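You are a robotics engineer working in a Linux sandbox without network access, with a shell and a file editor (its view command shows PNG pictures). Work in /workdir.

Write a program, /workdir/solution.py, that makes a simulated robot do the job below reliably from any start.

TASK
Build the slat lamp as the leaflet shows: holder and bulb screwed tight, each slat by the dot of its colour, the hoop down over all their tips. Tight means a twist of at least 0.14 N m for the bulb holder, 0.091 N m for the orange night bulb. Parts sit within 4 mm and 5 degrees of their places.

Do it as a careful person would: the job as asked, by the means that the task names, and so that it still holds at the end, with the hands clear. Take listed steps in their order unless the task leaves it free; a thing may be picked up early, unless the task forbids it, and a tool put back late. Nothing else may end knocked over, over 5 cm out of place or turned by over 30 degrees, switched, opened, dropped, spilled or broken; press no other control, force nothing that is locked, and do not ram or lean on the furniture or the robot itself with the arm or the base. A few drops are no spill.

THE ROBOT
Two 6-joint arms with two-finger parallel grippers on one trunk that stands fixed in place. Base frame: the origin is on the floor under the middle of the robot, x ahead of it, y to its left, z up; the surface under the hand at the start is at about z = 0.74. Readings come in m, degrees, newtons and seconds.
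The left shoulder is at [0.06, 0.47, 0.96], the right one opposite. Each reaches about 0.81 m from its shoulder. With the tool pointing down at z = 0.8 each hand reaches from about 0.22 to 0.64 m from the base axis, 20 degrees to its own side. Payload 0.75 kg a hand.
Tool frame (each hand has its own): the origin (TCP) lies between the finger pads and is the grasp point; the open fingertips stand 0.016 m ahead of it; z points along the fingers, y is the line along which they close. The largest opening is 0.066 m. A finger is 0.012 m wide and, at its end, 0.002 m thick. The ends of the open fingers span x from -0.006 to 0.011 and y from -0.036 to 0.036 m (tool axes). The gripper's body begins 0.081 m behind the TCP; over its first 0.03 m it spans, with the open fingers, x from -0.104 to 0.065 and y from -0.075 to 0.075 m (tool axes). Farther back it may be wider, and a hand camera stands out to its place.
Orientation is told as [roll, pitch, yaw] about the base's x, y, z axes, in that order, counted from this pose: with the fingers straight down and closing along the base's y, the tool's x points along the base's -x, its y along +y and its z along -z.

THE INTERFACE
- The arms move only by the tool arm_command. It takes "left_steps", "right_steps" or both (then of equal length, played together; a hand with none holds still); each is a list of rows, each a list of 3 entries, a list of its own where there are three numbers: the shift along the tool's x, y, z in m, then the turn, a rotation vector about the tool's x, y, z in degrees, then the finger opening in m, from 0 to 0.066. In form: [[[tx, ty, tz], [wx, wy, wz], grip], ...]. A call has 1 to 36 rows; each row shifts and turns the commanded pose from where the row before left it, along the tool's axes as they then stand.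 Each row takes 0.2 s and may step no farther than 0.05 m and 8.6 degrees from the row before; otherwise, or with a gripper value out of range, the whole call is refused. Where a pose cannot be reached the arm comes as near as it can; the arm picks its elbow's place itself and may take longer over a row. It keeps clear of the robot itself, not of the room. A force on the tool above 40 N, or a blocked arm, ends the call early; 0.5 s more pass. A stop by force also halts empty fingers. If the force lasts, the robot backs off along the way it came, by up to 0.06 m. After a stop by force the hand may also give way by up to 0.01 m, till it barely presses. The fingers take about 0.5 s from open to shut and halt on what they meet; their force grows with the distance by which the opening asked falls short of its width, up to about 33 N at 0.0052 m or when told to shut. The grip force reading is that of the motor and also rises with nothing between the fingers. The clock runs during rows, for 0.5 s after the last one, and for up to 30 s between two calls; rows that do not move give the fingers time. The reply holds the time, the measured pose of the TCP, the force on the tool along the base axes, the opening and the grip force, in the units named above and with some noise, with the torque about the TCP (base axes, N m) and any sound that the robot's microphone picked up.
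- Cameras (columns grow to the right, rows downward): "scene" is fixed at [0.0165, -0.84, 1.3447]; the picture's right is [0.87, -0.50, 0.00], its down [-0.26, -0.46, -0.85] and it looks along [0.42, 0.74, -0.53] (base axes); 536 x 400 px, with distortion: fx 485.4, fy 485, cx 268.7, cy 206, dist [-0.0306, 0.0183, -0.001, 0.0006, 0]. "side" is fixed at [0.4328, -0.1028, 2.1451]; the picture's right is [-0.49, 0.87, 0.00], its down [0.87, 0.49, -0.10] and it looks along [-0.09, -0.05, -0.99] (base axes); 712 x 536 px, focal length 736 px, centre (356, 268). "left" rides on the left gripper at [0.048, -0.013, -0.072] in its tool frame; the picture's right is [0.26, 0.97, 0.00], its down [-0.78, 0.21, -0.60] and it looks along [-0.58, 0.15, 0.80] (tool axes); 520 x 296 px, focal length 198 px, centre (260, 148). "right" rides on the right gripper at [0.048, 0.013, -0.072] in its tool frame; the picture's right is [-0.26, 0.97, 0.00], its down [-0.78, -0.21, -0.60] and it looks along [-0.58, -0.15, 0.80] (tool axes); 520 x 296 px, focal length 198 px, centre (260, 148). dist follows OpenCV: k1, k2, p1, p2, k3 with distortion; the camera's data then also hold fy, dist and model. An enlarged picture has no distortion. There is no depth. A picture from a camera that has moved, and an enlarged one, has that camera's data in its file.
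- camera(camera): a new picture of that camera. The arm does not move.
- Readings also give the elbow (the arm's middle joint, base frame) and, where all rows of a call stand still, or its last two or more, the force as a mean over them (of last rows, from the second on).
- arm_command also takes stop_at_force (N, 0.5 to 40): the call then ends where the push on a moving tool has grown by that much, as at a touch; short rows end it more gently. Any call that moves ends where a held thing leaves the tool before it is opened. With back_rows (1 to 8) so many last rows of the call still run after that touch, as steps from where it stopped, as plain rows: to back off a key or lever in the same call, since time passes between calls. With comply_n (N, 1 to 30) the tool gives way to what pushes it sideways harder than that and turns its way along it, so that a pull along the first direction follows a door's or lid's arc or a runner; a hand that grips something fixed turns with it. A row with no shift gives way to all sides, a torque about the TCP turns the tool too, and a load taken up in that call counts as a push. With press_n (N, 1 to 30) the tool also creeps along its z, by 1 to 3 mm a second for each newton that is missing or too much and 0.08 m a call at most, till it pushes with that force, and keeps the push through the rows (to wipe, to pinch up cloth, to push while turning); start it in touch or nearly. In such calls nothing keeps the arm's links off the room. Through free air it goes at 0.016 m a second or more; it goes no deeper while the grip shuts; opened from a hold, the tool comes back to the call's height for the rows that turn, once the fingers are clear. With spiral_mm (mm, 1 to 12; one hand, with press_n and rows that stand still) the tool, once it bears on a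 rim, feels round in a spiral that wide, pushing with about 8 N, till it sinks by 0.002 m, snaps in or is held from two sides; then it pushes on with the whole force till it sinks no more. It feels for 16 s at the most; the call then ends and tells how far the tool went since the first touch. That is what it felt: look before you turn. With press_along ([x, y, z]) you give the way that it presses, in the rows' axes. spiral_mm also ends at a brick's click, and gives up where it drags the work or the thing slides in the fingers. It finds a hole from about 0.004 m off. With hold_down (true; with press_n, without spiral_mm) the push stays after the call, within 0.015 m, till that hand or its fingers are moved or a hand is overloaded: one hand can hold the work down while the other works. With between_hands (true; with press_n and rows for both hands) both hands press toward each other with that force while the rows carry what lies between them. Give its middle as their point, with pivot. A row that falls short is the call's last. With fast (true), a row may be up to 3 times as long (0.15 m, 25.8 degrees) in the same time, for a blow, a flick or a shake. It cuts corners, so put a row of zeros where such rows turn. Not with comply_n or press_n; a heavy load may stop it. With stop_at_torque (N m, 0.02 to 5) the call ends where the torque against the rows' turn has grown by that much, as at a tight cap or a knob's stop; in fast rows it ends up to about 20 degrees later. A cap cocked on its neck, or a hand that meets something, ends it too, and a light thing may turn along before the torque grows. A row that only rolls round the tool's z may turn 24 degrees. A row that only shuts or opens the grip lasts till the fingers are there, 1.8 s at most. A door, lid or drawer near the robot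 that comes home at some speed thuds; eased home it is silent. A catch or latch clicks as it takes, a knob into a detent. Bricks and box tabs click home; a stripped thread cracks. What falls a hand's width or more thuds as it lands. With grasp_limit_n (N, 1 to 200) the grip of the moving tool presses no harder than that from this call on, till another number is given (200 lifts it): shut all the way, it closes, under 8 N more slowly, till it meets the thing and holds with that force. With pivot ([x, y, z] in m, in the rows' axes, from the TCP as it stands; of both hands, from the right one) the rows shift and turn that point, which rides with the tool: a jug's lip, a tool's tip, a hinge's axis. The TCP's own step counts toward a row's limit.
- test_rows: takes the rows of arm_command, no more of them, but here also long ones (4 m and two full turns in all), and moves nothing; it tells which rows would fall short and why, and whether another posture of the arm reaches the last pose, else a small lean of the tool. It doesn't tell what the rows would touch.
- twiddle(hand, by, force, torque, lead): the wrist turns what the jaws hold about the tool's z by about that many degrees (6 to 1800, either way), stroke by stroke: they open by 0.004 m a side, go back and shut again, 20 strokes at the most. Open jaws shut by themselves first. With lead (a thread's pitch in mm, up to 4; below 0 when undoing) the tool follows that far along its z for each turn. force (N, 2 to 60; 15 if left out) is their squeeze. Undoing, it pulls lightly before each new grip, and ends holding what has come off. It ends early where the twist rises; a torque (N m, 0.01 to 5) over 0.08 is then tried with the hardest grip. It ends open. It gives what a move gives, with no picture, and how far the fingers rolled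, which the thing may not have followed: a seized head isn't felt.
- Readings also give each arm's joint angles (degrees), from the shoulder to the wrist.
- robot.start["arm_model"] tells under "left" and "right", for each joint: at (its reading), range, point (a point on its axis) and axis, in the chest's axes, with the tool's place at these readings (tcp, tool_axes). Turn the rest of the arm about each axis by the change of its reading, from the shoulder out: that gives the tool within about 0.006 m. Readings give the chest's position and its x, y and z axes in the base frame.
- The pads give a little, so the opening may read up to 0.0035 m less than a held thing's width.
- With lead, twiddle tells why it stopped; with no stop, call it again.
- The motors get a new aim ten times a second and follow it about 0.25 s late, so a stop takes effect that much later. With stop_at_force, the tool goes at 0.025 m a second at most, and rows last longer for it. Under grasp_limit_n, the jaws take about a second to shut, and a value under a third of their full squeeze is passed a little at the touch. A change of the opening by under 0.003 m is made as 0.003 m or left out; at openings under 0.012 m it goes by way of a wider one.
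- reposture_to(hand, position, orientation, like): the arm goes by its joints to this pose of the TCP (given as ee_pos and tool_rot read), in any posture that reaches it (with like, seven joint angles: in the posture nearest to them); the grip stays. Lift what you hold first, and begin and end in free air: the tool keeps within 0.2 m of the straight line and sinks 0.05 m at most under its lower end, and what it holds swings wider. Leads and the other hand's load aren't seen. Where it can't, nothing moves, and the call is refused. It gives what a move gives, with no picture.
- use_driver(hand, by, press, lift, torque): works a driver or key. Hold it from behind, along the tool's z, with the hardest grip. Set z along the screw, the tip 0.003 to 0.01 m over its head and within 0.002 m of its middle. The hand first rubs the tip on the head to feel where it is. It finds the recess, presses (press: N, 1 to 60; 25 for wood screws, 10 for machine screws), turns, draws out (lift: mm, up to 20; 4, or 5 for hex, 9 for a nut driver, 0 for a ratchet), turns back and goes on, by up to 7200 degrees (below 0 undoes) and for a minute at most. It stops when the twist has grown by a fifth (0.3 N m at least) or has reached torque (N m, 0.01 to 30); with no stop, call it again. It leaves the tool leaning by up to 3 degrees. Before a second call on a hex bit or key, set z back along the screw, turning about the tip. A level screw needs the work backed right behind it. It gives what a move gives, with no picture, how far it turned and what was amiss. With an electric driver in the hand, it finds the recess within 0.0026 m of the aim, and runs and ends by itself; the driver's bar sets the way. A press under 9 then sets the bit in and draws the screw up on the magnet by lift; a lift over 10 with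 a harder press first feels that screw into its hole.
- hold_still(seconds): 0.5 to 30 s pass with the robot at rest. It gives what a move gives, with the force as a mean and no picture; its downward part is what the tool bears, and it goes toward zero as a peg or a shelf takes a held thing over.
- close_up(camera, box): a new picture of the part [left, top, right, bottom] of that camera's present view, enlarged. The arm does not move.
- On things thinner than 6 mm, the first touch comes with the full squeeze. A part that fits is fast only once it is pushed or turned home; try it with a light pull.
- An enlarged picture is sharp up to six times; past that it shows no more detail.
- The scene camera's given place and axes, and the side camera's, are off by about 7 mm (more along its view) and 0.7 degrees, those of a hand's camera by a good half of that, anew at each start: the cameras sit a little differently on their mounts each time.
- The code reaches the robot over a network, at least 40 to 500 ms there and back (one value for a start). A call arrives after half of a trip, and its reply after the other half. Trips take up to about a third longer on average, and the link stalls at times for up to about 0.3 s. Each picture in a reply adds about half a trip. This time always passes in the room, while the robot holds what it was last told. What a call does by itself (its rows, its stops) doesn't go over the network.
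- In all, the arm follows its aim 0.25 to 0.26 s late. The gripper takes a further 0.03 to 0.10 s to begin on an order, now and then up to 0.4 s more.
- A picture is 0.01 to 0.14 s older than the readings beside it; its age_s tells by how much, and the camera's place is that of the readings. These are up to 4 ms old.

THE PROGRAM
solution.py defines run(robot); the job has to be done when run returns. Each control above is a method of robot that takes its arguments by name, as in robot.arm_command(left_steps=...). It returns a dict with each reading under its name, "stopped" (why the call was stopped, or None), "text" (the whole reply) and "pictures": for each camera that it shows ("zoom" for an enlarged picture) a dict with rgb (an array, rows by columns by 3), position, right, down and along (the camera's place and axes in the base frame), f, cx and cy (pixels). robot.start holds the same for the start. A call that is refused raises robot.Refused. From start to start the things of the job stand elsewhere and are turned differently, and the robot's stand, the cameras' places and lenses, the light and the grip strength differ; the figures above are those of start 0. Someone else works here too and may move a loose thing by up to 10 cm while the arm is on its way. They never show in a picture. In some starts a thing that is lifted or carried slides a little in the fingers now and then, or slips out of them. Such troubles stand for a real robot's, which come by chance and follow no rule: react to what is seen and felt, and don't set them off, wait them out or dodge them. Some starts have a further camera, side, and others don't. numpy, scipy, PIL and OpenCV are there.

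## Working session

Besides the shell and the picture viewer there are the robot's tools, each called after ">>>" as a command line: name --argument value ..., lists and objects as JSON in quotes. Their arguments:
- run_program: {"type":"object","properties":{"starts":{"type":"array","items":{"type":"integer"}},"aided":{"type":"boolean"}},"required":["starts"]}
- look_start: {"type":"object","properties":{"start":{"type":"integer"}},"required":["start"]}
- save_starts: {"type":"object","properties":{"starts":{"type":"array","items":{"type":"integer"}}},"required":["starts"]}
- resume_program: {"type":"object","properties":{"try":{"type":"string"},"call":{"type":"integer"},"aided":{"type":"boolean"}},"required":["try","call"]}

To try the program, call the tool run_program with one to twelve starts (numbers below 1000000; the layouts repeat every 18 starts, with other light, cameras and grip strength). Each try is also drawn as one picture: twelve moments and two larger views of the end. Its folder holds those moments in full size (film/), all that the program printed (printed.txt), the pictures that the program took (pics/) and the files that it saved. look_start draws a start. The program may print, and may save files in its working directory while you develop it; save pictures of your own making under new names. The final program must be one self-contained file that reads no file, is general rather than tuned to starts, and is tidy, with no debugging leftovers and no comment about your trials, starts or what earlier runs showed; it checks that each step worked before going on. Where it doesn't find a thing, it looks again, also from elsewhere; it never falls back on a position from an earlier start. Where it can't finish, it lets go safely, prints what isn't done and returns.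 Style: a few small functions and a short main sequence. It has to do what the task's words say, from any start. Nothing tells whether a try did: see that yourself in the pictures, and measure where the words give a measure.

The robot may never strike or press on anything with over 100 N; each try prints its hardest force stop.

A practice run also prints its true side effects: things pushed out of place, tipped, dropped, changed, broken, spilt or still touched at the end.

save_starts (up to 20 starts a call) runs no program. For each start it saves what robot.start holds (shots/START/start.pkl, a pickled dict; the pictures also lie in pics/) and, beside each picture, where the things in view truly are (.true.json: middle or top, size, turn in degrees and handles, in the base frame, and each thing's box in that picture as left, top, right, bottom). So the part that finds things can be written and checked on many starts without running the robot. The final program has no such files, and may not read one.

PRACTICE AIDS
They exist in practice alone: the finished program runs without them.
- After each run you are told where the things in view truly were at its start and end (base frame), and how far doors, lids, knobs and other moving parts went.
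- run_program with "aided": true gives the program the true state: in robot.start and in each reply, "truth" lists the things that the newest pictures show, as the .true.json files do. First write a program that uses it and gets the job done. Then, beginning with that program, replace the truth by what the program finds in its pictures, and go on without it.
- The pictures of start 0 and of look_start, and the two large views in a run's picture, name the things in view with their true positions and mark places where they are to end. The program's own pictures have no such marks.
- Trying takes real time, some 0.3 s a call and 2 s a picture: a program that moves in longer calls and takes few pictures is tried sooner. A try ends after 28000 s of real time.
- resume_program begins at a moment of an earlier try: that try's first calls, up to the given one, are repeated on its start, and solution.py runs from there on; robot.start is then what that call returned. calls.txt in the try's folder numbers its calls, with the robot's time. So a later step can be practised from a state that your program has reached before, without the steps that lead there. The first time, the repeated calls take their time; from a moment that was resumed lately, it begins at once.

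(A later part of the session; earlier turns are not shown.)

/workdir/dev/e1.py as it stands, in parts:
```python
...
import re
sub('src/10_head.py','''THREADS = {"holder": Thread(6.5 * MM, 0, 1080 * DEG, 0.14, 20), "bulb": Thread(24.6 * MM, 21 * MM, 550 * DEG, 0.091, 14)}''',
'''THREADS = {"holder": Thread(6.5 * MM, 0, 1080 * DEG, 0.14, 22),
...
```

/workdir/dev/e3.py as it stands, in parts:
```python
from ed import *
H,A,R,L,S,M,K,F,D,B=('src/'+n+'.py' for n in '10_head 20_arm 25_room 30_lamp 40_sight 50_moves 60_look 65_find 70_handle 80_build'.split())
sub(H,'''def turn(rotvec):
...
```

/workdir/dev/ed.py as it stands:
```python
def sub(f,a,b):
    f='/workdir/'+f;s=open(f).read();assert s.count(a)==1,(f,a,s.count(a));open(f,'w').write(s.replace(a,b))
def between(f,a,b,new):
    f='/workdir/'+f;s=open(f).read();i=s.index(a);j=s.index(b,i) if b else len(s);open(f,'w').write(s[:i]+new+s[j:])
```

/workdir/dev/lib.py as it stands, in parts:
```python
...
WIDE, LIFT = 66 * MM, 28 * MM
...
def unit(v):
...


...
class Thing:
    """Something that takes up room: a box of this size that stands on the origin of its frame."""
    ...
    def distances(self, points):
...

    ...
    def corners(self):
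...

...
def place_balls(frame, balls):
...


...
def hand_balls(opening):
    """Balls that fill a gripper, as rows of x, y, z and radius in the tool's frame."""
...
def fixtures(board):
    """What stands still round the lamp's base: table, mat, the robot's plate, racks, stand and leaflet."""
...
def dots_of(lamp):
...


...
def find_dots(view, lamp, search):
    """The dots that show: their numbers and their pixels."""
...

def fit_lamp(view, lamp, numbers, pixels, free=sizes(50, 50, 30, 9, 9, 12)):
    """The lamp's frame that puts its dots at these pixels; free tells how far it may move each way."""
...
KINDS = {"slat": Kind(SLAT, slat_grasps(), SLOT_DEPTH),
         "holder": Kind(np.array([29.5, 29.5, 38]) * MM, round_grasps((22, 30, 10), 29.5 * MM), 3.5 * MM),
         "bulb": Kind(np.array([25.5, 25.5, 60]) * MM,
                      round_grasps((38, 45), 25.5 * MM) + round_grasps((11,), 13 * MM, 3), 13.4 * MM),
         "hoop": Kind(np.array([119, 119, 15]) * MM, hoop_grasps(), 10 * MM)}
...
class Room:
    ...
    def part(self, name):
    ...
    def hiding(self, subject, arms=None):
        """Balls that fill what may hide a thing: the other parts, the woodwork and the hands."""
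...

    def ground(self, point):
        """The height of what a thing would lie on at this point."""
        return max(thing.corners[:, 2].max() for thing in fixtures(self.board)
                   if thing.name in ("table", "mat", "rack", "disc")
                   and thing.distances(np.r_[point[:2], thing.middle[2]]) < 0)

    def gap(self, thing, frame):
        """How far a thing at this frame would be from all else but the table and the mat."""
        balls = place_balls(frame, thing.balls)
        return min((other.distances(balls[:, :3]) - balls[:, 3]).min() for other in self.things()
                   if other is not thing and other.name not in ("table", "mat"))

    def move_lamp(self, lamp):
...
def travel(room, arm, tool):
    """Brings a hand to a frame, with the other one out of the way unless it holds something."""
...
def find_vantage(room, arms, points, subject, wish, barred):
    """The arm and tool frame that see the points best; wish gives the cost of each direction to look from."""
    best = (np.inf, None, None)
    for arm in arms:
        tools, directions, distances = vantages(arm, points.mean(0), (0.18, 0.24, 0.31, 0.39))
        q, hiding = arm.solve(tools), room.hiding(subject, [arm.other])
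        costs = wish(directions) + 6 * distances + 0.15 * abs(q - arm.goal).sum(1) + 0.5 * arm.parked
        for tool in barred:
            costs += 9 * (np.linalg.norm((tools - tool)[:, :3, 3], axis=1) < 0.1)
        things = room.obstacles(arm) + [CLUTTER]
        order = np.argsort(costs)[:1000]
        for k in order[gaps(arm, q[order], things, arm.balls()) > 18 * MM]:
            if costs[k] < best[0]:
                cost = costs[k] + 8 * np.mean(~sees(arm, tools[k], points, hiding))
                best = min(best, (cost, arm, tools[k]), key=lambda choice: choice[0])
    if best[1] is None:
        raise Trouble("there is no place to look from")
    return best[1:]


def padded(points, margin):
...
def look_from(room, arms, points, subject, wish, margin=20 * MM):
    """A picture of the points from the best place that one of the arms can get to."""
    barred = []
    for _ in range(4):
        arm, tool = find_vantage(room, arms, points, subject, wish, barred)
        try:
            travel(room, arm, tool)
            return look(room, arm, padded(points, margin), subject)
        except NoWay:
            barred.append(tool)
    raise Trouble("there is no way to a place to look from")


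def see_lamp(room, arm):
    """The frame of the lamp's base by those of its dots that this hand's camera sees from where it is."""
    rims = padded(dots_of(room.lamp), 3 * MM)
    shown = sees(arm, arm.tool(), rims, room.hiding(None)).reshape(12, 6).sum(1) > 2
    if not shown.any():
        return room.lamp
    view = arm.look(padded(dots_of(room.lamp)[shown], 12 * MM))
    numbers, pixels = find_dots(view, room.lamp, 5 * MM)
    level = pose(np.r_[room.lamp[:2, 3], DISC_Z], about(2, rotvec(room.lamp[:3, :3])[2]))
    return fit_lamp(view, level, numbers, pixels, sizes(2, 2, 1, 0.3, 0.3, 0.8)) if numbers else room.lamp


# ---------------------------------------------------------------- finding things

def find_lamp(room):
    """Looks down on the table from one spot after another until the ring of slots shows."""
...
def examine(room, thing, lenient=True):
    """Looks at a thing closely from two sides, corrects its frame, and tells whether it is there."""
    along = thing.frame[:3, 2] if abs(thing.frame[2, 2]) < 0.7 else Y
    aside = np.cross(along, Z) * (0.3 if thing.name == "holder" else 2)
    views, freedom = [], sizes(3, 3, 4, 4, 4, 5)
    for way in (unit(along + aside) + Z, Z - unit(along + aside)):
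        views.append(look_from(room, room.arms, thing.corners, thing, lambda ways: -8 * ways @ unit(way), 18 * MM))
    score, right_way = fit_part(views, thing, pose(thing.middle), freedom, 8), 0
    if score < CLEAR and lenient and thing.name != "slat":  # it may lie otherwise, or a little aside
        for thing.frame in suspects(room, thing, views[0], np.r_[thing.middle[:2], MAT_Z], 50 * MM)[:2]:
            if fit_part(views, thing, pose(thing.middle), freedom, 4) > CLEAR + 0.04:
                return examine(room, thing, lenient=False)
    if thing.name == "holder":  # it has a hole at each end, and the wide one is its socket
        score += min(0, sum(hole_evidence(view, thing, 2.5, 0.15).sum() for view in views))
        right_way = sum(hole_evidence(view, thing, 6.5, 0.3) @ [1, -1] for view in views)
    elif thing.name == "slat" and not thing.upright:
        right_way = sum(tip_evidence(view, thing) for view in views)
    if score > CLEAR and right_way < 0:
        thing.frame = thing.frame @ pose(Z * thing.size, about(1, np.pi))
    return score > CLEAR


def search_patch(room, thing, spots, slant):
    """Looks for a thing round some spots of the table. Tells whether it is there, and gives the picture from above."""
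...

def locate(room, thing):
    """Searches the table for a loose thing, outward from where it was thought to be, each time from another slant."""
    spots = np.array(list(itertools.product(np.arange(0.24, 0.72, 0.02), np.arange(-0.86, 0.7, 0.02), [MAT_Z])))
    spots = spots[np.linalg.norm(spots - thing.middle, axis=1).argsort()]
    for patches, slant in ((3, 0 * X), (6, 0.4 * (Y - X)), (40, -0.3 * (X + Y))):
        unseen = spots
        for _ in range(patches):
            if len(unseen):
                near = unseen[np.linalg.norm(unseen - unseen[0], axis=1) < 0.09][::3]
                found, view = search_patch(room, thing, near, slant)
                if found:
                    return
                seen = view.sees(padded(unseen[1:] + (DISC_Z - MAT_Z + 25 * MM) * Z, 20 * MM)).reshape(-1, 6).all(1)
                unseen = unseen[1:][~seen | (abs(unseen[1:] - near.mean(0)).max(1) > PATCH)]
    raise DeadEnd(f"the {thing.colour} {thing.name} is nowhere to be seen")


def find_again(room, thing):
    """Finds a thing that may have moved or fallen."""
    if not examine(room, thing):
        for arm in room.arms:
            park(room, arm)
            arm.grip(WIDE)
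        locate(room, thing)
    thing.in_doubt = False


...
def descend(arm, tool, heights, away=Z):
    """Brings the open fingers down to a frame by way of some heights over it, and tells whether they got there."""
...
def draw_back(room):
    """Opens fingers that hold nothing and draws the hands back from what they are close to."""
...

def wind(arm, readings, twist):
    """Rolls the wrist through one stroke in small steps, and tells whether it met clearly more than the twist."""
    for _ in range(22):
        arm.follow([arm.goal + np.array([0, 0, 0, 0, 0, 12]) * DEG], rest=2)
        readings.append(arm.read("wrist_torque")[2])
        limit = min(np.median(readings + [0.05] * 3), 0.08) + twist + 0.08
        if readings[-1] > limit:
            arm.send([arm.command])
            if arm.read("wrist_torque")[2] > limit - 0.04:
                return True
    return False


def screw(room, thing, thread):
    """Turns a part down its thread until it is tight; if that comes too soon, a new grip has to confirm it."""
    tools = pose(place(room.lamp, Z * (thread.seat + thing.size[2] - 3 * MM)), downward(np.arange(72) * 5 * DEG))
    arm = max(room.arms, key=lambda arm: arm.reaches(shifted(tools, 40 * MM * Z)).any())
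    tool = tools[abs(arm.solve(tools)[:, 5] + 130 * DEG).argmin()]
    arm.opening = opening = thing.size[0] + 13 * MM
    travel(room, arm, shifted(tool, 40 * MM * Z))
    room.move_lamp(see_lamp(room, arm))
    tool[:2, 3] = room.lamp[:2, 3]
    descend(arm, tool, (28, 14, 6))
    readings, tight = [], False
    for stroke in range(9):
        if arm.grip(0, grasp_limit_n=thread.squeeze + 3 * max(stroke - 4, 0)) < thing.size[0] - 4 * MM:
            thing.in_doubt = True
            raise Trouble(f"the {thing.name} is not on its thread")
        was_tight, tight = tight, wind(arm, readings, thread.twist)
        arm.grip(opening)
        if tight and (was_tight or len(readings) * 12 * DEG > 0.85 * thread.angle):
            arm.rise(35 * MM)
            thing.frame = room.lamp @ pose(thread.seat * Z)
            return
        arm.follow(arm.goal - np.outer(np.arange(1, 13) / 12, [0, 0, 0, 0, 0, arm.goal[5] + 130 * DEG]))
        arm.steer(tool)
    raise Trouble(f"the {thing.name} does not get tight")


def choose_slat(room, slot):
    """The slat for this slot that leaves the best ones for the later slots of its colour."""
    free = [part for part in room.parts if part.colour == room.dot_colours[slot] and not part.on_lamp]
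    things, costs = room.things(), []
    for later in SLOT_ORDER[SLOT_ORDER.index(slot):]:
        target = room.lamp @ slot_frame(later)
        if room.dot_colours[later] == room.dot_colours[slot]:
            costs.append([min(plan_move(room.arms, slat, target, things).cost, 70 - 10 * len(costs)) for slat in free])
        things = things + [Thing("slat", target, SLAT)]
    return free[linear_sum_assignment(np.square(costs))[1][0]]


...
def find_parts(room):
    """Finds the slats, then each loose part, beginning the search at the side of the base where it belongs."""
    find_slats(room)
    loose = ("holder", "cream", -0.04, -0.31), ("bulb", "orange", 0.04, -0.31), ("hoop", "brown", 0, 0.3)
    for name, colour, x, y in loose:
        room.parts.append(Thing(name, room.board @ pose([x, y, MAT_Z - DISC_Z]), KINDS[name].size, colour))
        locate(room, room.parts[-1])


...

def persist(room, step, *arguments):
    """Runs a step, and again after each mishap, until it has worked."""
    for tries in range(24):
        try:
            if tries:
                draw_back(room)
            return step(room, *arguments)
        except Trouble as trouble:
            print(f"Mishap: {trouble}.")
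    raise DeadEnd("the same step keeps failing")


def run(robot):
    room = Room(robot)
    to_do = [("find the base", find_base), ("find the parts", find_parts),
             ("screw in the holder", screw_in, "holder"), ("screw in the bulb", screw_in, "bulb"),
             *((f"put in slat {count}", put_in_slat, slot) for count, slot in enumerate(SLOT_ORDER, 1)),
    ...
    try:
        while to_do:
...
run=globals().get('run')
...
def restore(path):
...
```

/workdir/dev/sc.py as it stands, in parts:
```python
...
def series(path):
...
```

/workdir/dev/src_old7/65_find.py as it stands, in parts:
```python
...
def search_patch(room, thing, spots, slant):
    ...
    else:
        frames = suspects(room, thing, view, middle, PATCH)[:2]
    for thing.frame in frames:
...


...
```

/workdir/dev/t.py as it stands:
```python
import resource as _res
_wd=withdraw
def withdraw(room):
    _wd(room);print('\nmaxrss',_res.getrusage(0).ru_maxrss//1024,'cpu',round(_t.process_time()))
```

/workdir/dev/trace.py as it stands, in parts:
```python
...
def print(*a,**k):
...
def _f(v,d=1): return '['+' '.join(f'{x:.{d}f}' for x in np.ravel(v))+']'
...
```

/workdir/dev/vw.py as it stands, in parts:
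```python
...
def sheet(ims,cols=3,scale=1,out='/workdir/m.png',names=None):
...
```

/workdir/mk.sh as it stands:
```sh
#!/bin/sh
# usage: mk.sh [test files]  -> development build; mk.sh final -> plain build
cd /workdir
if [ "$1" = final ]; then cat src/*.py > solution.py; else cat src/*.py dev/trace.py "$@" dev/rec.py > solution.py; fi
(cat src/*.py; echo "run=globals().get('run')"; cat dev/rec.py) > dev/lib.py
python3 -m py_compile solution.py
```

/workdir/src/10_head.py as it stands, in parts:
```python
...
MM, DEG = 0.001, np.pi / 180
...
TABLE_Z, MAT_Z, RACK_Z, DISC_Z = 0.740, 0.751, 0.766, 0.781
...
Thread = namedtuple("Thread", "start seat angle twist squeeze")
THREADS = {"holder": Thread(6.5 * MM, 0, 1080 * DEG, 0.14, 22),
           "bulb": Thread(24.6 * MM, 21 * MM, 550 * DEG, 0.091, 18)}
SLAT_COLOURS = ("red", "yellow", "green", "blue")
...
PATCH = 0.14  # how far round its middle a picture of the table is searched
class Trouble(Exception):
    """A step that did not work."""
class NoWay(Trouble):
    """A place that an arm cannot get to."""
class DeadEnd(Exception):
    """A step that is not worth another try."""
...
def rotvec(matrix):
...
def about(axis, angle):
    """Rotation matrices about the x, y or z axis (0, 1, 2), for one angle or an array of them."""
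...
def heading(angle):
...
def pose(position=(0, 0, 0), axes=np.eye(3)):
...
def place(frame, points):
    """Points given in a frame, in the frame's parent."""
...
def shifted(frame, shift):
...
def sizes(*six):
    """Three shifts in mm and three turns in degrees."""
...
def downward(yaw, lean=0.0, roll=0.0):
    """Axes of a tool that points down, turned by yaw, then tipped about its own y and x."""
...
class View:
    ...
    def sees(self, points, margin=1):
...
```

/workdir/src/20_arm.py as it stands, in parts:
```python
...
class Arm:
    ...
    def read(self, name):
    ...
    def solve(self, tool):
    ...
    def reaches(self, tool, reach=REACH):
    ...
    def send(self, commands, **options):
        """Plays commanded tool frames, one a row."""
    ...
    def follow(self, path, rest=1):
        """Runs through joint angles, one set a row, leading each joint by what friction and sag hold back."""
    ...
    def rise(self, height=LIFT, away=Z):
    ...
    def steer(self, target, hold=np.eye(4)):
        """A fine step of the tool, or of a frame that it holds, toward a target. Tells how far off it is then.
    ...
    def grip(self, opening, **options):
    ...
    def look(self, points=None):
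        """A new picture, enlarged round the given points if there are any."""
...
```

View /workdir/runs/045_start1009/film.png

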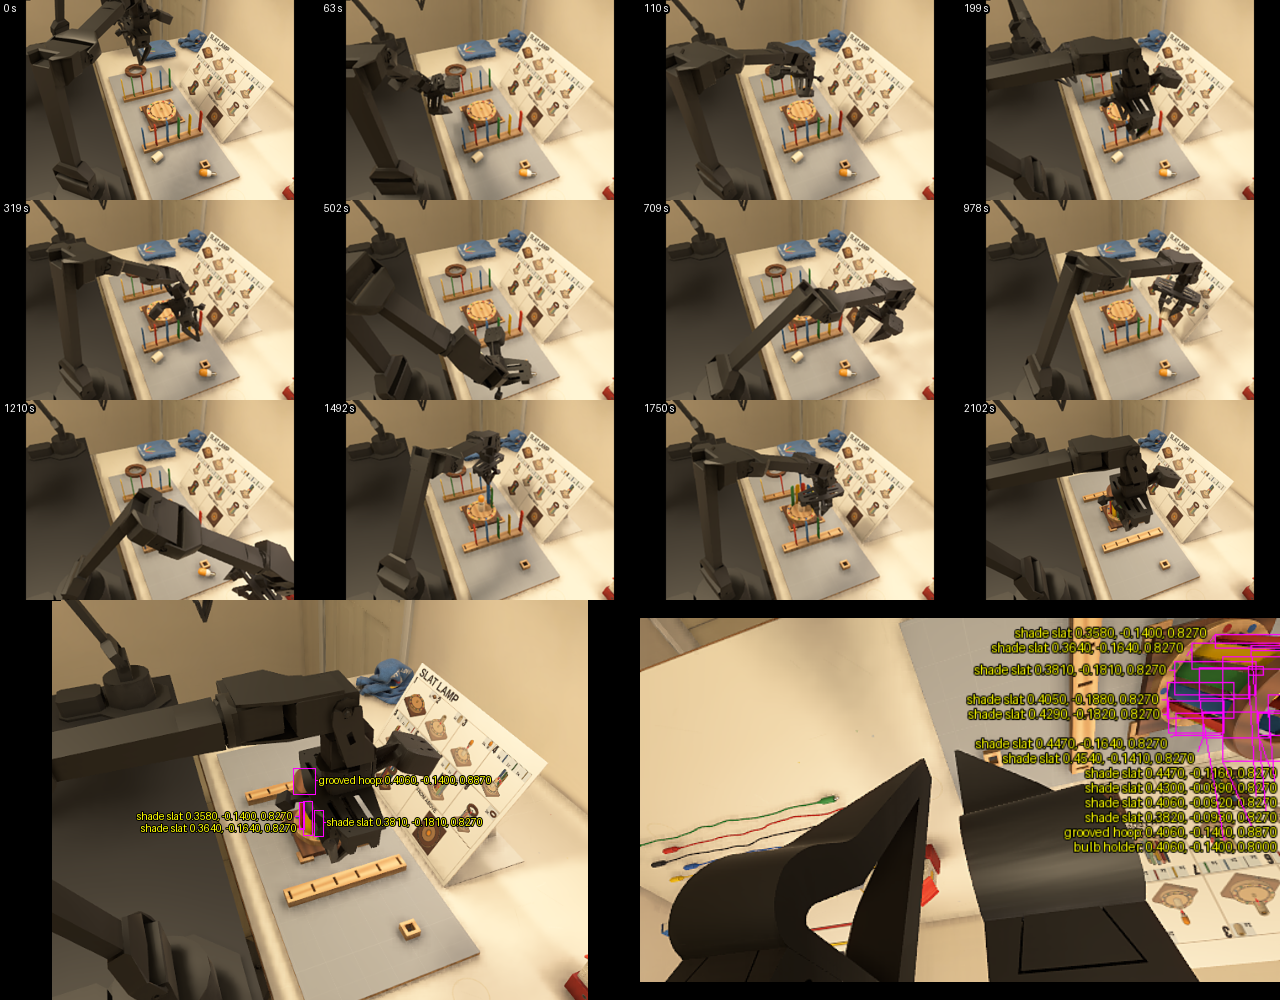

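```bash
cd /workdir/dev && rm -f ../m.png && python3 - <<'E'
from vw import *
import glob
fs=sorted(glob.glob('/workdir/runs/045_start1009/pics/*.png'))
fs=[f for f in fs if 84<=int(f.split('/')[-1][:3])<=146]
print(len(fs))
sheet([np.array(Image.open(f).convert('RGB')) for f in fs],5,0.5,names=[f.split('/')[-1][:3] for f in fs])
E
```

```text
21
```

View /workdir/m.png

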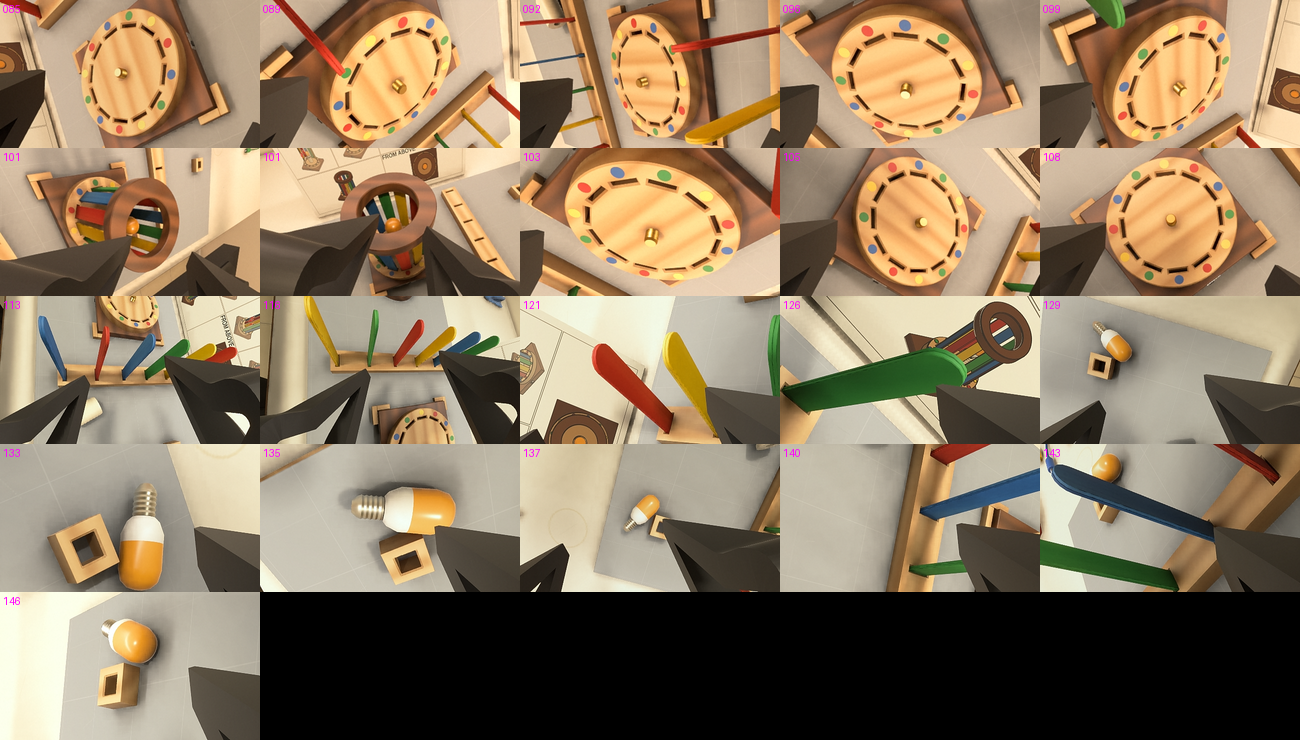

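```bash
cd /workdir/dev && rm -f ../m.png && python3 - <<'E'
from vw import *
import glob
fs=sorted(glob.glob('/workdir/runs/045_start1009/pics/*.png'),key=lambda f:int(f.split('/')[-1].split('_')[0]))
fs=[f for f in fs if 151<=int(f.split('/')[-1].split('_')[0])<=400]
print(len(fs))
sheet([np.array(Image.open(f).convert('RGB')) for f in fs],10,0.3,names=[f.split('/')[-1][:3] for f in fs])
E
```

```text
79
```

View /workdir/m.png

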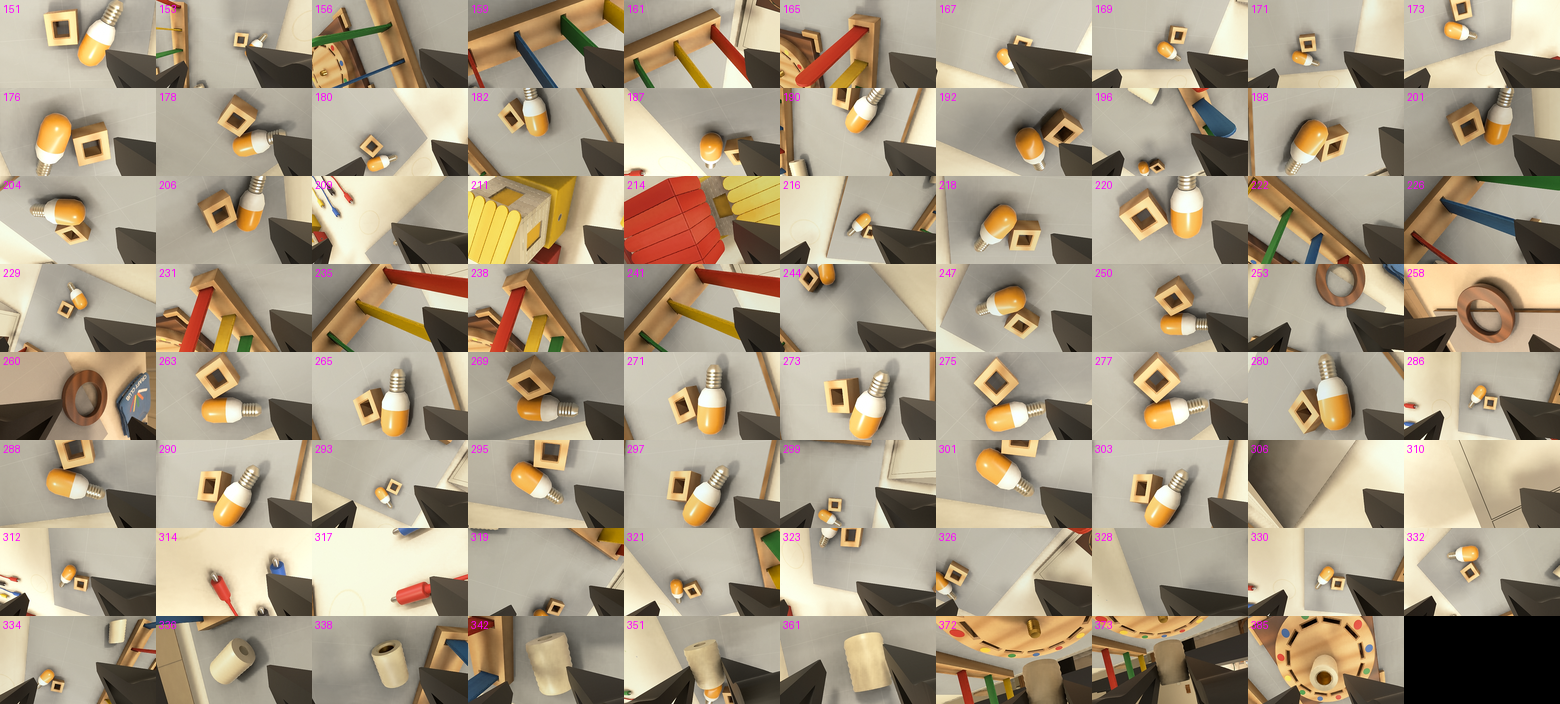

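```bash
cd /workdir && awk '{print $4,$5,$6,$7}' runs/045_start1009/calls.txt | sort | uniq -c; cd dev && rm -f ../m.png && python3 - <<'E'
from vw import *
import glob
fs=sorted(glob.glob('/workdir/runs/045_start1009/pics/*.png'),key=lambda f:int(f.split('/')[-1].split('_')[0]))
n=lambda f:int(f.split('/')[-1].split('_')[0])
fs=[f for f in fs if 385<=n(f)]
print(len(fs))
sheet([np.array(Image.open(f).convert('RGB')) for f in fs[:70]],10,0.3,names=[n(f) for f in fs])
E
```

```text
    759 arm_command   
    193 close_up   
75
```

View /workdir/m.png

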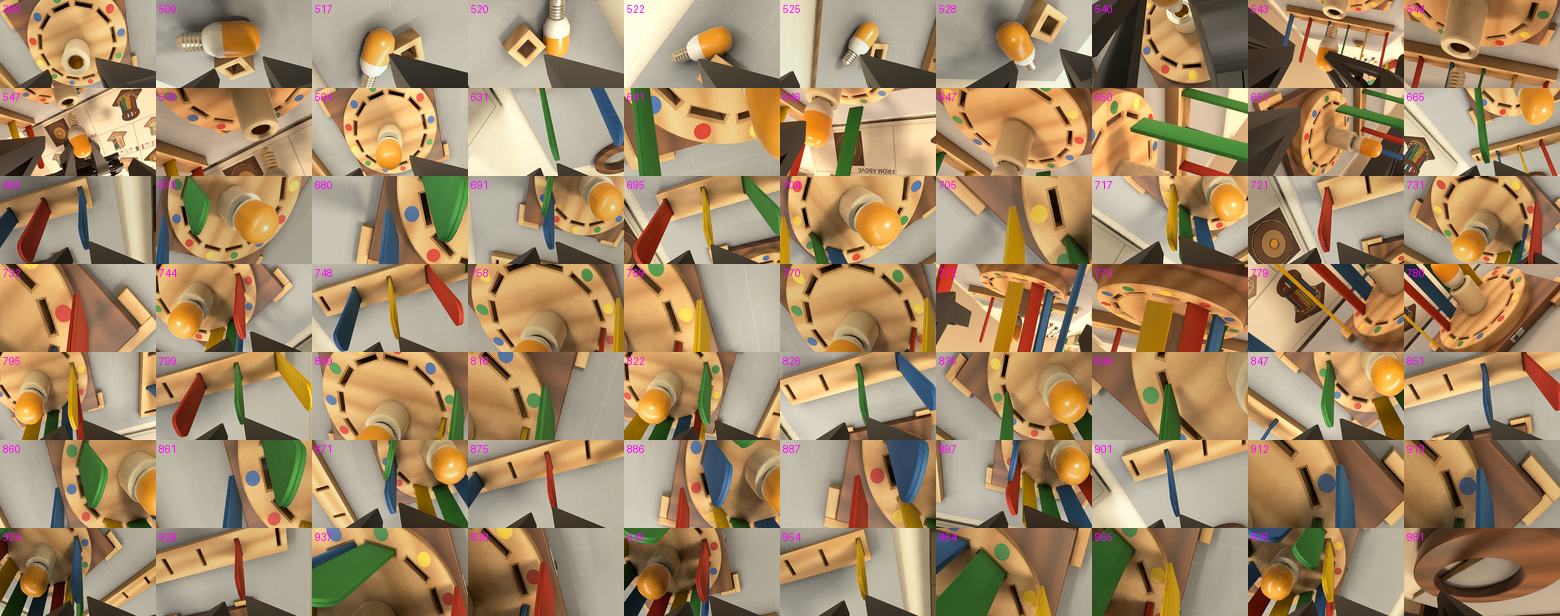

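```bash
cd /workdir/dev && cat > sc2.py <<'E'
from sc import *
import glob
for d in sorted(sum((glob.glob(f'../runs/{r}_*') for r in sys.argv[1:]),[])):
    rows=series(d);strokes=[];cur=None
    for r in rows:
        if r[1]=='g': cur=[r];strokes.append(cur)
        elif r[1] in 'wc' and cur: cur.append(r)
        else: cur=None
    strokes=[s for s in strokes if len(s)>1 and s[1][1]=='w']
    o=[]
    for s in strokes:
        w=np.array([r[5] for r in s])/MM;p=np.array([r[7] for r in s])/MM
        o.append(f'{w[0]:.1f}:{w[0]-w.min():.1f}/{np.linalg.norm((p-p[0])[:,:2],axis=1).max():.1f}')
    print(d[-12:],' '.join(o))
E
python3 sc2.py 043 044
```

```text
043_start288 29.2:0.0/1.0 29.2:0.0/0.9 28.6:0.0/2.4 28.9:0.3/1.4 29.2:0.0/1.2 23.5:0.0/0.9 24.1:0.3/0.8 24.5:1.0/2.4
043_start289 28.6:0.2/0.8 28.6:0.0/4.1 29.2:0.0/0.7 29.2:0.0/0.9 28.6:0.3/0.9 24.0:0.0/0.6 23.5:0.0/5.7 24.2:0.8/3.3
043_start290 28.7:0.0/0.5 28.4:0.0/3.8 29.0:0.0/1.4 29.3:0.3/0.6 29.0:0.6/2.6 24.1:0.0/0.9 23.5:0.0/2.1 24.4:6.7/8.6
043_start291 28.4:0.0/0.8 28.6:0.0/1.8 29.2:0.0/1.4 29.2:0.0/0.6 28.8:0.4/1.7 23.9:0.1/1.6 23.9:0.3/0.9 24.5:0.9/0.9
043_start292 29.1:0.0/2.0 29.3:0.0/1.7 28.9:0.2/0.8 28.7:0.2/0.8 28.7:0.0/1.2 24.1:0.3/0.4 24.5:0.0/1.6 23.9:0.1/0.7
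043_start293 28.3:0.0/1.5 28.7:0.4/1.1 28.7:0.0/2.3 29.0:0.0/1.6 29.0:0.7/1.4 24.5:0.4/1.0 24.1:0.0/1.6 23.8:0.4/1.4
043_start294 28.9:0.3/1.7 28.5:0.0/2.1 28.9:0.0/1.5 29.3:0.3/1.1 29.3:0.7/4.5 24.2:0.0/0.8 23.7:0.0/2.9 24.3:0.8/4.6
043_start295 29.3:0.2/0.9 28.5:0.2/3.6 28.5:0.0/3.4 28.5:0.2/3.4 29.3:0.0/1.0 24.4:0.0/0.6 23.9:0.2/1.3 23.9:0.4/0.9
043_start296 29.3:0.0/0.9 29.3:0.0/1.9 28.9:0.0/3.0 28.5:0.0/1.3 28.9:7.6/11.6 24.3:0.0/0.8 23.6:0.0/2.2 24.3:0.7/0.7
043_start297 28.4:0.0/0.7 28.7:0.0/1.8 29.0:0.0/0.4 29.0:0.0/1.9 29.0:0.0/0.1 23.8:0.4/0.8 24.1:0.3/2.2 24.4:1.0/3.6
043_start298 29.2:0.0/1.0 29.2:0.2/2.8 28.6:0.0/4.1 28.6:0.0/1.8 29.2:0.0/0.6 24.4:0.0/2.9 23.9:0.2/1.6 23.7:0.2/0.6
043_start299 28.5:0.0/0.3 28.8:0.0/3.9 29.1:0.0/1.4 28.8:0.3/2.3 28.5:0.0/1.7 24.3:0.0/0.6 24.3:0.0/2.8 23.7:0.0/2.5
044_start300 29.2:0.0/1.3 29.2:0.4/2.6 28.4:0.0/1.4 28.8:0.4/0.9 29.2:0.0/1.1 24.1:0.7/0.6 24.5:0.0/0.9 24.5:1.1/1.5
044_start301 29.2:0.0/1.9 29.2:0.0/0.5 28.5:0.0/0.8 28.9:0.4/1.0 28.9:0.0/0.7 23.3:0.0/0.4 24.4:0.0/1.5 24.4:24.4/8.6 23.7:2.2/5.1 23.7:23.7/11.1 23.7:0.0/0.7 24.1:0.4/0.7
044_start302 28.6:0.0/0.4 29.1:0.0/0.7 29.1:0.0/3.0 28.3:0.0/1.0 28.6:0.0/0.7 23.9:0.2/1.1 23.9:0.2/2.5 24.4:1.0/1.6
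044_start303 29.3:0.0/1.2 29.3:0.0/1.1 28.9:0.0/1.7 28.5:0.4/0.7 28.5:0.0/0.2 24.3:0.0/0.4 23.9:0.3/1.8 23.6:0.0/0.7
044_start304 28.6:0.1/1.7 28.6:0.0/2.6 29.3:0.2/1.0 29.3:0.0/2.1 29.0:0.7/1.3 24.1:0.4/1.3 23.7:0.2/1.9 24.3:0.6/1.1
044_start305 28.7:0.0/0.6 29.0:0.0/1.4 29.0:0.0/0.8 29.0:0.0/0.8 28.7:0.4/1.0 24.1:0.0/0.4 23.8:0.4/2.1 24.5:0.7/0.6
044_start306 29.3:0.3/0.7 29.3:0.0/0.6 29.0:0.3/1.9 28.7:0.0/1.8 28.4:1.7/6.6 24.1:0.0/0.5 23.5:0.0/3.4 24.1:0.6/1.4
044_start310 29.3:0.0/0.5 28.9:0.0/3.6 28.5:0.0/1.7 28.9:0.4/0.8 29.3:0.8/3.5 24.2:0.0/0.6 24.6:0.4/1.3 23.8:0.0/0.9
044_start311 28.6:0.0/1.2 28.6:0.0/1.7 29.0:0.0/2.5 29.0:0.0/1.4 28.8:0.2/2.1 24.0:0.0/3.5 24.2:0.2/4.5 23.5:23.5/8.5 24.4:0.9/5.0 24.4:0.6/1.1
044_start312 28.8:0.1/1.5 28.5:0.0/0.8 28.9:0.0/0.7 29.2:0.0/2.4 29.2:0.0/0.7 24.3:0.1/0.8 23.5:0.0/1.5 24.3:0.8/1.5
044_start314 29.0:0.0/1.5 29.3:0.0/0.7 28.8:0.2/1.1 28.6:0.0/0.9 29.0:0.0/0.3 24.2:0.2/0.8 23.5:0.0/0.5 24.2:0.7/1.2
044_start316 29.4:0.0/1.9 29.1:0.0/1.7 28.6:0.0/1.3 28.8:0.2/1.1 28.8:0.0/0.2 24.4:0.0/0.5 24.1:0.3/3.1 23.5:0.0/0.6
```

```bash
cd /workdir && cp -r src dev/src_old9 && cd dev && cat > e4.py <<'E'
from ed import *
H,A,R,L,S,M,K,F,D,B=('src/'+n+'.py' for n in '10_head 20_arm 25_room 30_lamp 40_sight 50_moves 60_look 65_find 70_handle 80_build'.split())
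sub(H,'0.14, 22)','0.14, 20)');sub(H,'0.091, 18)','0.091, 14)')
between(B,'def wind(','def choose_slat','''def wind(arm, readings, twist):
    """Rolls the wrist through one stroke in small steps, and tells what ended it early, if anything did.

    That is a "twist" of clearly more than the one asked, or a "slip" of the fingers off the part.
    """
    width = arm.read("width")
    for _ in range(22):
        arm.follow([arm.goal + np.array([0, 0, 0, 0, 0, 12]) * DEG], rest=2)
        readings.append(arm.read("wrist_torque")[2])
        limit = min(np.median(readings + [0.05] * 3), 0.08) + twist + 0.08
        if arm.read("width") < width - 1.4 * MM:
            return "slip"
        if readings[-1] > limit:
            arm.send([arm.command])
            if arm.read("wrist_torque")[2] > limit - 0.04:
                return "twist"
    return None


def screw(room, thing, thread):
    """Turns a part down its thread until it is tight; after a slip or an early stop, a harder grip has to confirm it."""
    tools = pose(place(room.lamp, Z * (thread.seat + thing.size[2] - 3 * MM)), downward(np.arange(72) * 5 * DEG))
    arm = max(room.arms, key=lambda arm: arm.reaches(shifted(tools, 40 * MM * Z)).any())
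    tool = tools[abs(arm.solve(tools)[:, 5] + 130 * DEG).argmin()]
    arm.opening = opening = thing.size[0] + 13 * MM
    travel(room, arm, shifted(tool, 40 * MM * Z))
    room.move_lamp(see_lamp(room, arm))
    tool[:2, 3] = room.lamp[:2, 3]
    descend(arm, tool, (28, 14, 6))
    readings, stop, squeeze = [], None, thread.squeeze
    for _ in range(9):
        if arm.grip(0, grasp_limit_n=squeeze) < thing.size[0] - 4 * MM:
            thing.in_doubt = True
            raise Trouble(f"the {thing.name} is not on its thread")
        stop_before, stop = stop, wind(arm, readings, thread.twist)
        arm.grip(opening)
        due = len(readings) * 12 * DEG > 0.85 * thread.angle
        if (stop and stop_before) or (stop == "twist" and due):
            arm.rise(35 * MM)
            thing.frame = room.lamp @ pose(thread.seat * Z)
            return
        squeeze += 6 * (due or stop is not None)
        arm.steer(pose(tool[:3, 3], arm.tool()[:3, :3]))
        arm.follow(arm.goal - np.outer(np.arange(1, 13) / 12, [0, 0, 0, 0, 0, arm.goal[5] + 130 * DEG]))
        arm.steer(tool)
    raise Trouble(f"the {thing.name} does not get tight")


''')
sub(B,'''        arm.steer(pose(tool[:3, 3], arm.tool()[:3, :3]))
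''','')
sub(B,'''    loose = ("holder", "cream", -0.04, -0.31), ("bulb", "orange", 0.04, -0.31), ("hoop", "brown", 0, 0.3)
    for name, colour, x, y in loose:
        room.parts.append(Thing(name, room.board @ pose([x, y, MAT_Z - DISC_Z]), KINDS[name].size, colour))''',
'''    loose = ("hoop", "brown", 0, 0.3), ("bulb", "orange", 0.04, -0.3), ("holder", "cream", -0.04, -0.3)
    for name, colour, x, y in loose:
        room.parts.append(Thing(name, room.board @ pose([x, y, MAT_Z - DISC_Z]), KINDS[name].size, colour))''')
between(B,'def persist(','def run(','''def persist(room, step, *arguments):
    """Runs a step, and again after each mishap, until it has worked. It puts up with but few hard knocks."""
    setbacks = 0
    while setbacks < 24:
        try:
            if setbacks:
                draw_back(room)
            return step(room, *arguments)
        except Trouble as trouble:
            print(f"Mishap: {trouble}.")
            setbacks += 5 if "force" in str(trouble) else 1
    raise DeadEnd("the same step keeps failing")


''')
between(K,'    def ground(self','    def gap(','''    def ground(self, points):
        """The height of what a thing would lie on at these points."""
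        floors = [thing for thing in fixtures(self.board) if thing.name in ("table", "mat", "rack", "disc")]
        return np.max([floor.corners[:, 2].max() * (floor.distances(points * (X + Y) + floor.middle * Z) < 0)
                       for floor in floors], axis=0)

''')
sub(K,'raise Trouble("there is no place to look from")','raise NoWay("there is no place to look from")')
sub(K,'raise Trouble("there is no way to a place to look from")','raise NoWay("there is no way to a place to look from")')
between(K,'def see_lamp(',None,'''def see_lamp(room, arm):
    """The frame of the lamp's base by those of its dots that this hand's camera sees from where it is."""
    rims = padded(dots_of(room.lamp), 3 * MM)
    shown = sees(arm, arm.tool(), rims, room.hiding(None)).reshape(12, 6).sum(1) > 2
    level = pose(np.r_[room.lamp[:2, 3], DISC_Z], about(2, rotvec(room.lamp[:3, :3])[2]))
    for search, needed in ((5 * MM, 1), (14 * MM, 3)):  # the wider search is for a base that has been pushed
        if shown.sum() >= needed:
            view = arm.look(padded(dots_of(room.lamp)[shown], search + 7 * MM))
            numbers, pixels = find_dots(view, room.lamp, search)
            if len(numbers) >= needed:
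                return fit_lamp(view, level, numbers, pixels, sizes(2, 2, 1, 0.3, 0.3, 0.8))
    return room.lamp


''')
sub(F,'''        right_way = sum(hole_evidence''','''        score *= room.gap(thing, thing.frame) > -9 * MM  # or else it is the pale woodwork that shows
        right_way = sum(hole_evidence''')
between(F,'def locate(','def find_again','''def locate(room, thing):
    """Searches the table for a loose thing, always where it is likeliest to be and each time from another slant."""
    spots = np.array(list(itertools.product(np.arange(0.24, 0.72, 0.02), np.arange(-0.86, 0.7, 0.02), [MAT_Z])))
    tops = padded(np.c_[spots[:, :2], room.ground(spots) + 25 * MM], 20 * MM)
    chances = (0.1 ** 2 + ((spots - thing.middle)[:, :2] ** 2).sum(1)) ** -2
    patches, random = cdist(spots, spots) < 0.12, np.random.default_rng(thing.tries)
    for count in range(50):
        patch = patches[(patches @ chances).argmax()]
        aims = random.choice(spots[patch], 40, p=chances[patch] / chances[patch].sum())
        chances[patch] *= 0.5
        with suppress(NoWay):
            found, view = search_patch(room, thing, aims, 0.4 * min(count, 1) * heading(2.4 * count))
            if found:
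                return
            chances[view.sees(tops).reshape(-1, 6).all(1) & (abs(spots - aims.mean(0)).max(1) < PATCH)] *= 0.15
    raise DeadEnd(f"the {thing.colour} {thing.name} is nowhere to be seen")


''')
E
python3 e4.py; cd ..; ./mk.sh final; python3 dev/unused.py; awk 'length>120{print FILENAME":"FNR": "$0}' src/*.py; grep -n 'PATCH' src/*.py | cut -c1-160
```

```text
unused top ['run']
unused attr set() []
longest [(33, 'take'), (31, 'find_route'), (26, 'screw'), (24, 'scan'), (24, 'measure_load'), (23, 'plan_handover'), (23, 'fit_part'), (22, 'send')]
blank runs 0
src/80_build.py:76:     """Turns a part down its thread until it is tight; after a slip or an early stop, a harder grip has to confirm it."""
src/10_head.py:46:PATCH = 0.14  # how far round its middle a picture of the table is searched
src/65_find.py:200:        frames = fallen_slat(room, thing, [view] + sides, middle, 1.4 * PATCH)
src/65_find.py:202:        frames = suspects(room, thing, view, middle, 1.4 * PATCH)[:2]
src/65_find.py:223:            chances[view.sees(tops).reshape(-1, 6).all(1) & (abs(spots - aims.mean(0)).max(1) < PATCH)] *= 0.15
```

```bash
cd /workdir/dev && cat > e5.py <<'E'
from ed import *
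H,A,R,L,S,M,K,F,D,B=('src/'+n+'.py' for n in '10_head 20_arm 25_room 30_lamp 40_sight 50_moves 60_look 65_find 70_handle 80_build'.split())
sub(H,'PATCH = 0.14 ','PATCH = 0.2 ')
sub(F,'sides, middle, 1.4 * PATCH)','sides, middle, PATCH)');sub(F,'view, middle, 1.4 * PATCH)','view, middle, PATCH)')
sub(F,'''            chances[view.sees(tops).reshape(-1, 6).all(1) & (abs(spots - aims.mean(0)).max(1) < PATCH)] *= 0.15''',
'''            searched = abs(spots - aims.mean(0)).max(1) < 0.7 * PATCH
            chances[searched & view.sees(tops).reshape(-1, 6).all(1)] *= 0.15''')
sub(B,'"""Turns a part down its thread until it is tight; after a slip or an early stop, a harder grip has to confirm it."""','"""Turns a part down its thread until it is tight. A harder grip has to confirm a slip or an early stop."""')
open('trace.py','a').write('''_wn=wind
def wind(arm,readings,twist):
    w=arm.read('width');p=arm.tool()[:3,3];n=len(readings);r=_wn(arm,readings,twist)
    if r: print(f' [{r} {len(readings)*12} g{arm.read("gripper_force"):.0f} dw{(arm.read("width")-w)/MM:.1f} dp{np.linalg.norm(arm.tool()[:3,3]-p)/MM:.1f}',_f(readings[max(n,len(readings)-4):],2),']',end='')
    return r
_spa=search_patch
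def search_patch(room,thing,spots,slant):
    print(' patch',_f((spots.mean(0)-room.board[:3,3])[:2]/MM,0),end='');return _spa(room,thing,spots,slant)
''')
open('t_sc.py','w').write('''_p3=persist
def persist(room,step,*a):
    if step in (put_in_slat,put_on_hoop): return
    _p3(room,step,*a)
''')
E
python3 e5.py; cd ..; ./mk.sh dev/t.py dev/t_sc.py; cd dev; cat > q2.py <<'E'
from vw import *
import lib,time
room=restore('/workdir/runs/044_start303/ck_find_parts.pkl')
print(room.ground(room.lamp[:3,3]),room.ground(room.lamp[:3,3]+np.array([[0,0.155,0],[0,.3,0],[0,.6,0]])))
# simulated search with pictures that show nothing
class V(View):
    def __init__(s,arm,tool,pts):
        s.__dict__=dict(arm.lens.__dict__);s.frame=tool@arm.mount;s.hiding=np.r_[room.hiding(th,[arm.other]),place_balls(tool,hand_balls(WIDE))]
        px=np.clip(arm.lens.pixels(pts,s.frame),0,arm.size);lo,hi=px.min(0),px.max(0);size=arm.size*np.clip(((hi-lo)/arm.size).max(),1/6,1);c=np.clip((lo+hi-size)/2,0,arm.size-size);k=520/size[0]
        s.focal=s.focal*k;s.centre=(s.centre-c)*k
n=[0]
def sp(room,thing,spots,slant):
    t=time.time()
    try: arm,tool=find_vantage(room,room.arms,spots,thing,lambda w:-8*w@unit(Z+slant),[])
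    except NoWay: print('noway',(spots.mean(0)-room.lamp[:3,3])/MM);raise
    v=V(arm,tool,padded(spots,35*MM));n[0]+=1
    print(n[0],((spots.mean(0)-room.lamp[:3,3])[:2]/MM).round(),arm.side[0],f'd{np.linalg.norm(v.frame[:3,3]-spots.mean(0)):.2f} seen{v.sees(spots+25*MM*Z).mean():.2f} mm/px {np.linalg.norm(v.frame[:3,3]-spots.mean(0))/v.focal/MM:.2f}',end=' | ')
    return False,v
lib.search_patch=sp
th=room.part('holder');th.frame=room.board@pose([-.04,-.3,MAT_Z-DISC_Z])
try: locate(room,th)
except DeadEnd as e: print(e)
E
python3 q2.py
```

```text
0.781 [0.77 0.75 0.74]
1 [ -30. -301.] r d0.24 seen0.88 mm/px 0.80 | 2 [ -17. -222.] r d0.24 seen0.90 mm/px 0.76 | 3 [  47. -369.] r d0.24 seen0.97 mm/px 0.74 | 4 [  91. -219.] r d0.31 seen0.93 mm/px 0.94 | 5 [ -48. -461.] r d0.24 seen0.93 mm/px 0.73 | 6 [-109. -186.] r d0.24 seen0.90 mm/px 0.94 | 7 [-36. -81.] l d0.24 seen0.80 mm/px 0.83 | 8 [ 152. -480.] r d0.24 seen0.97 mm/px 0.86 | 9 [ -68. -329.] r d0.24 seen0.78 mm/px 0.92 | 10 [107. -84.] l d0.24 seen0.75 mm/px 0.87 | 11 [ -50. -575.] r d0.24 seen0.93 mm/px 0.84 | 12 [ 217. -250.] r d0.31 seen0.88 mm/px 0.89 | 13 [ -53. -219.] r d0.31 seen0.90 mm/px 0.96 | 14 [-57.  56.] l d0.24 seen0.93 mm/px 0.83 | 15 [  90. -626.] r d0.24 seen0.93 mm/px 0.77 | 16 [ 238. -409.] r d0.24 seen0.95 mm/px 0.86 | 17 [208. -20.] l d0.31 seen0.97 mm/px 0.95 | 18 [  69. -228.] r d0.24 seen0.85 mm/px 0.76 | 19 [-102. -498.] r d0.24 seen0.85 mm/px 0.93 | 20 [ 213. -620.] r d0.24 seen0.93 mm/px 0.92 | 21 [ 60. 135.] l d0.24 seen0.75 mm/px 0.81 | 22 [ -93. -233.] r d0.24 seen0.82 mm/px 0.85 | 23 [ -52. -743.] r d0.31 seen0.97 mm/px 0.86 | 24 [-95. -81.] l d0.18 seen0.80 mm/px 0.70 | 25 [  40. -374.] r d0.24 seen0.97 mm/px 0.85 | 26 [ 219. -159.] r d0.31 seen0.80 mm/px 0.99 | 27 [213. 152.] l d0.24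 seen0.88 mm/px 0.86 | 28 [-90. 248.] l d0.24 seen0.97 mm/px 0.87 | 29 [ 210. -745.] r d0.24 seen0.97 mm/px 0.86 | 30 [ 44. -95.] l d0.24 seen0.85 mm/px 0.82 | 31 [115. 330.] l d0.24 seen0.90 mm/px 0.78 | 32 [ 244. -384.] r d0.24 seen0.97 mm/px 0.90 | 33 [-71. 109.] l d0.24 seen0.80 mm/px 0.84 | 34 [  43. -759.] r d0.24 seen0.95 mm/px 0.80 | 35 [  62. -200.] r d0.24 seen0.80 mm/px 0.83 | 36 [-40. 438.] l d0.31 seen0.97 mm/px 0.93 | 37 [278. -51.] r d0.31 seen1.00 mm/px 1.00 | 38 [-135. -605.] r d0.24 seen0.97 mm/px 0.83 | 39 [-131. -127.] l d0.24 seen0.75 mm/px 0.87 | 40 [65. 65.] l d0.24 seen0.97 mm/px 0.82 | 41 [ 101. -555.] r d0.24 seen0.97 mm/px 0.81 | 42 [246. 255.] l d0.24 seen0.88 mm/px 0.73 | 43 [  62. -235.] r d0.24 seen0.88 mm/px 0.86 | 44 [214. 523.] l d0.24 seen0.85 mm/px 0.83 | 45 [  8. 263.] l d0.24 seen0.78 mm/px 0.86 | 46 [-130. -251.] r d0.24 seen0.95 mm/px 0.92 | 47 [-121.  203.] l d0.24 seen0.97 mm/px 0.73 | 48 [ 14. 608.] l d0.24 seen1.00 mm/px 0.84 | 49 [ 219. -500.] r d0.24 seen0.97 mm/px 0.73 | 50 [ 241. -784.] r d0.24 seen1.00 mm/px 0.84 | the cream holder is nowhere to be seen
```

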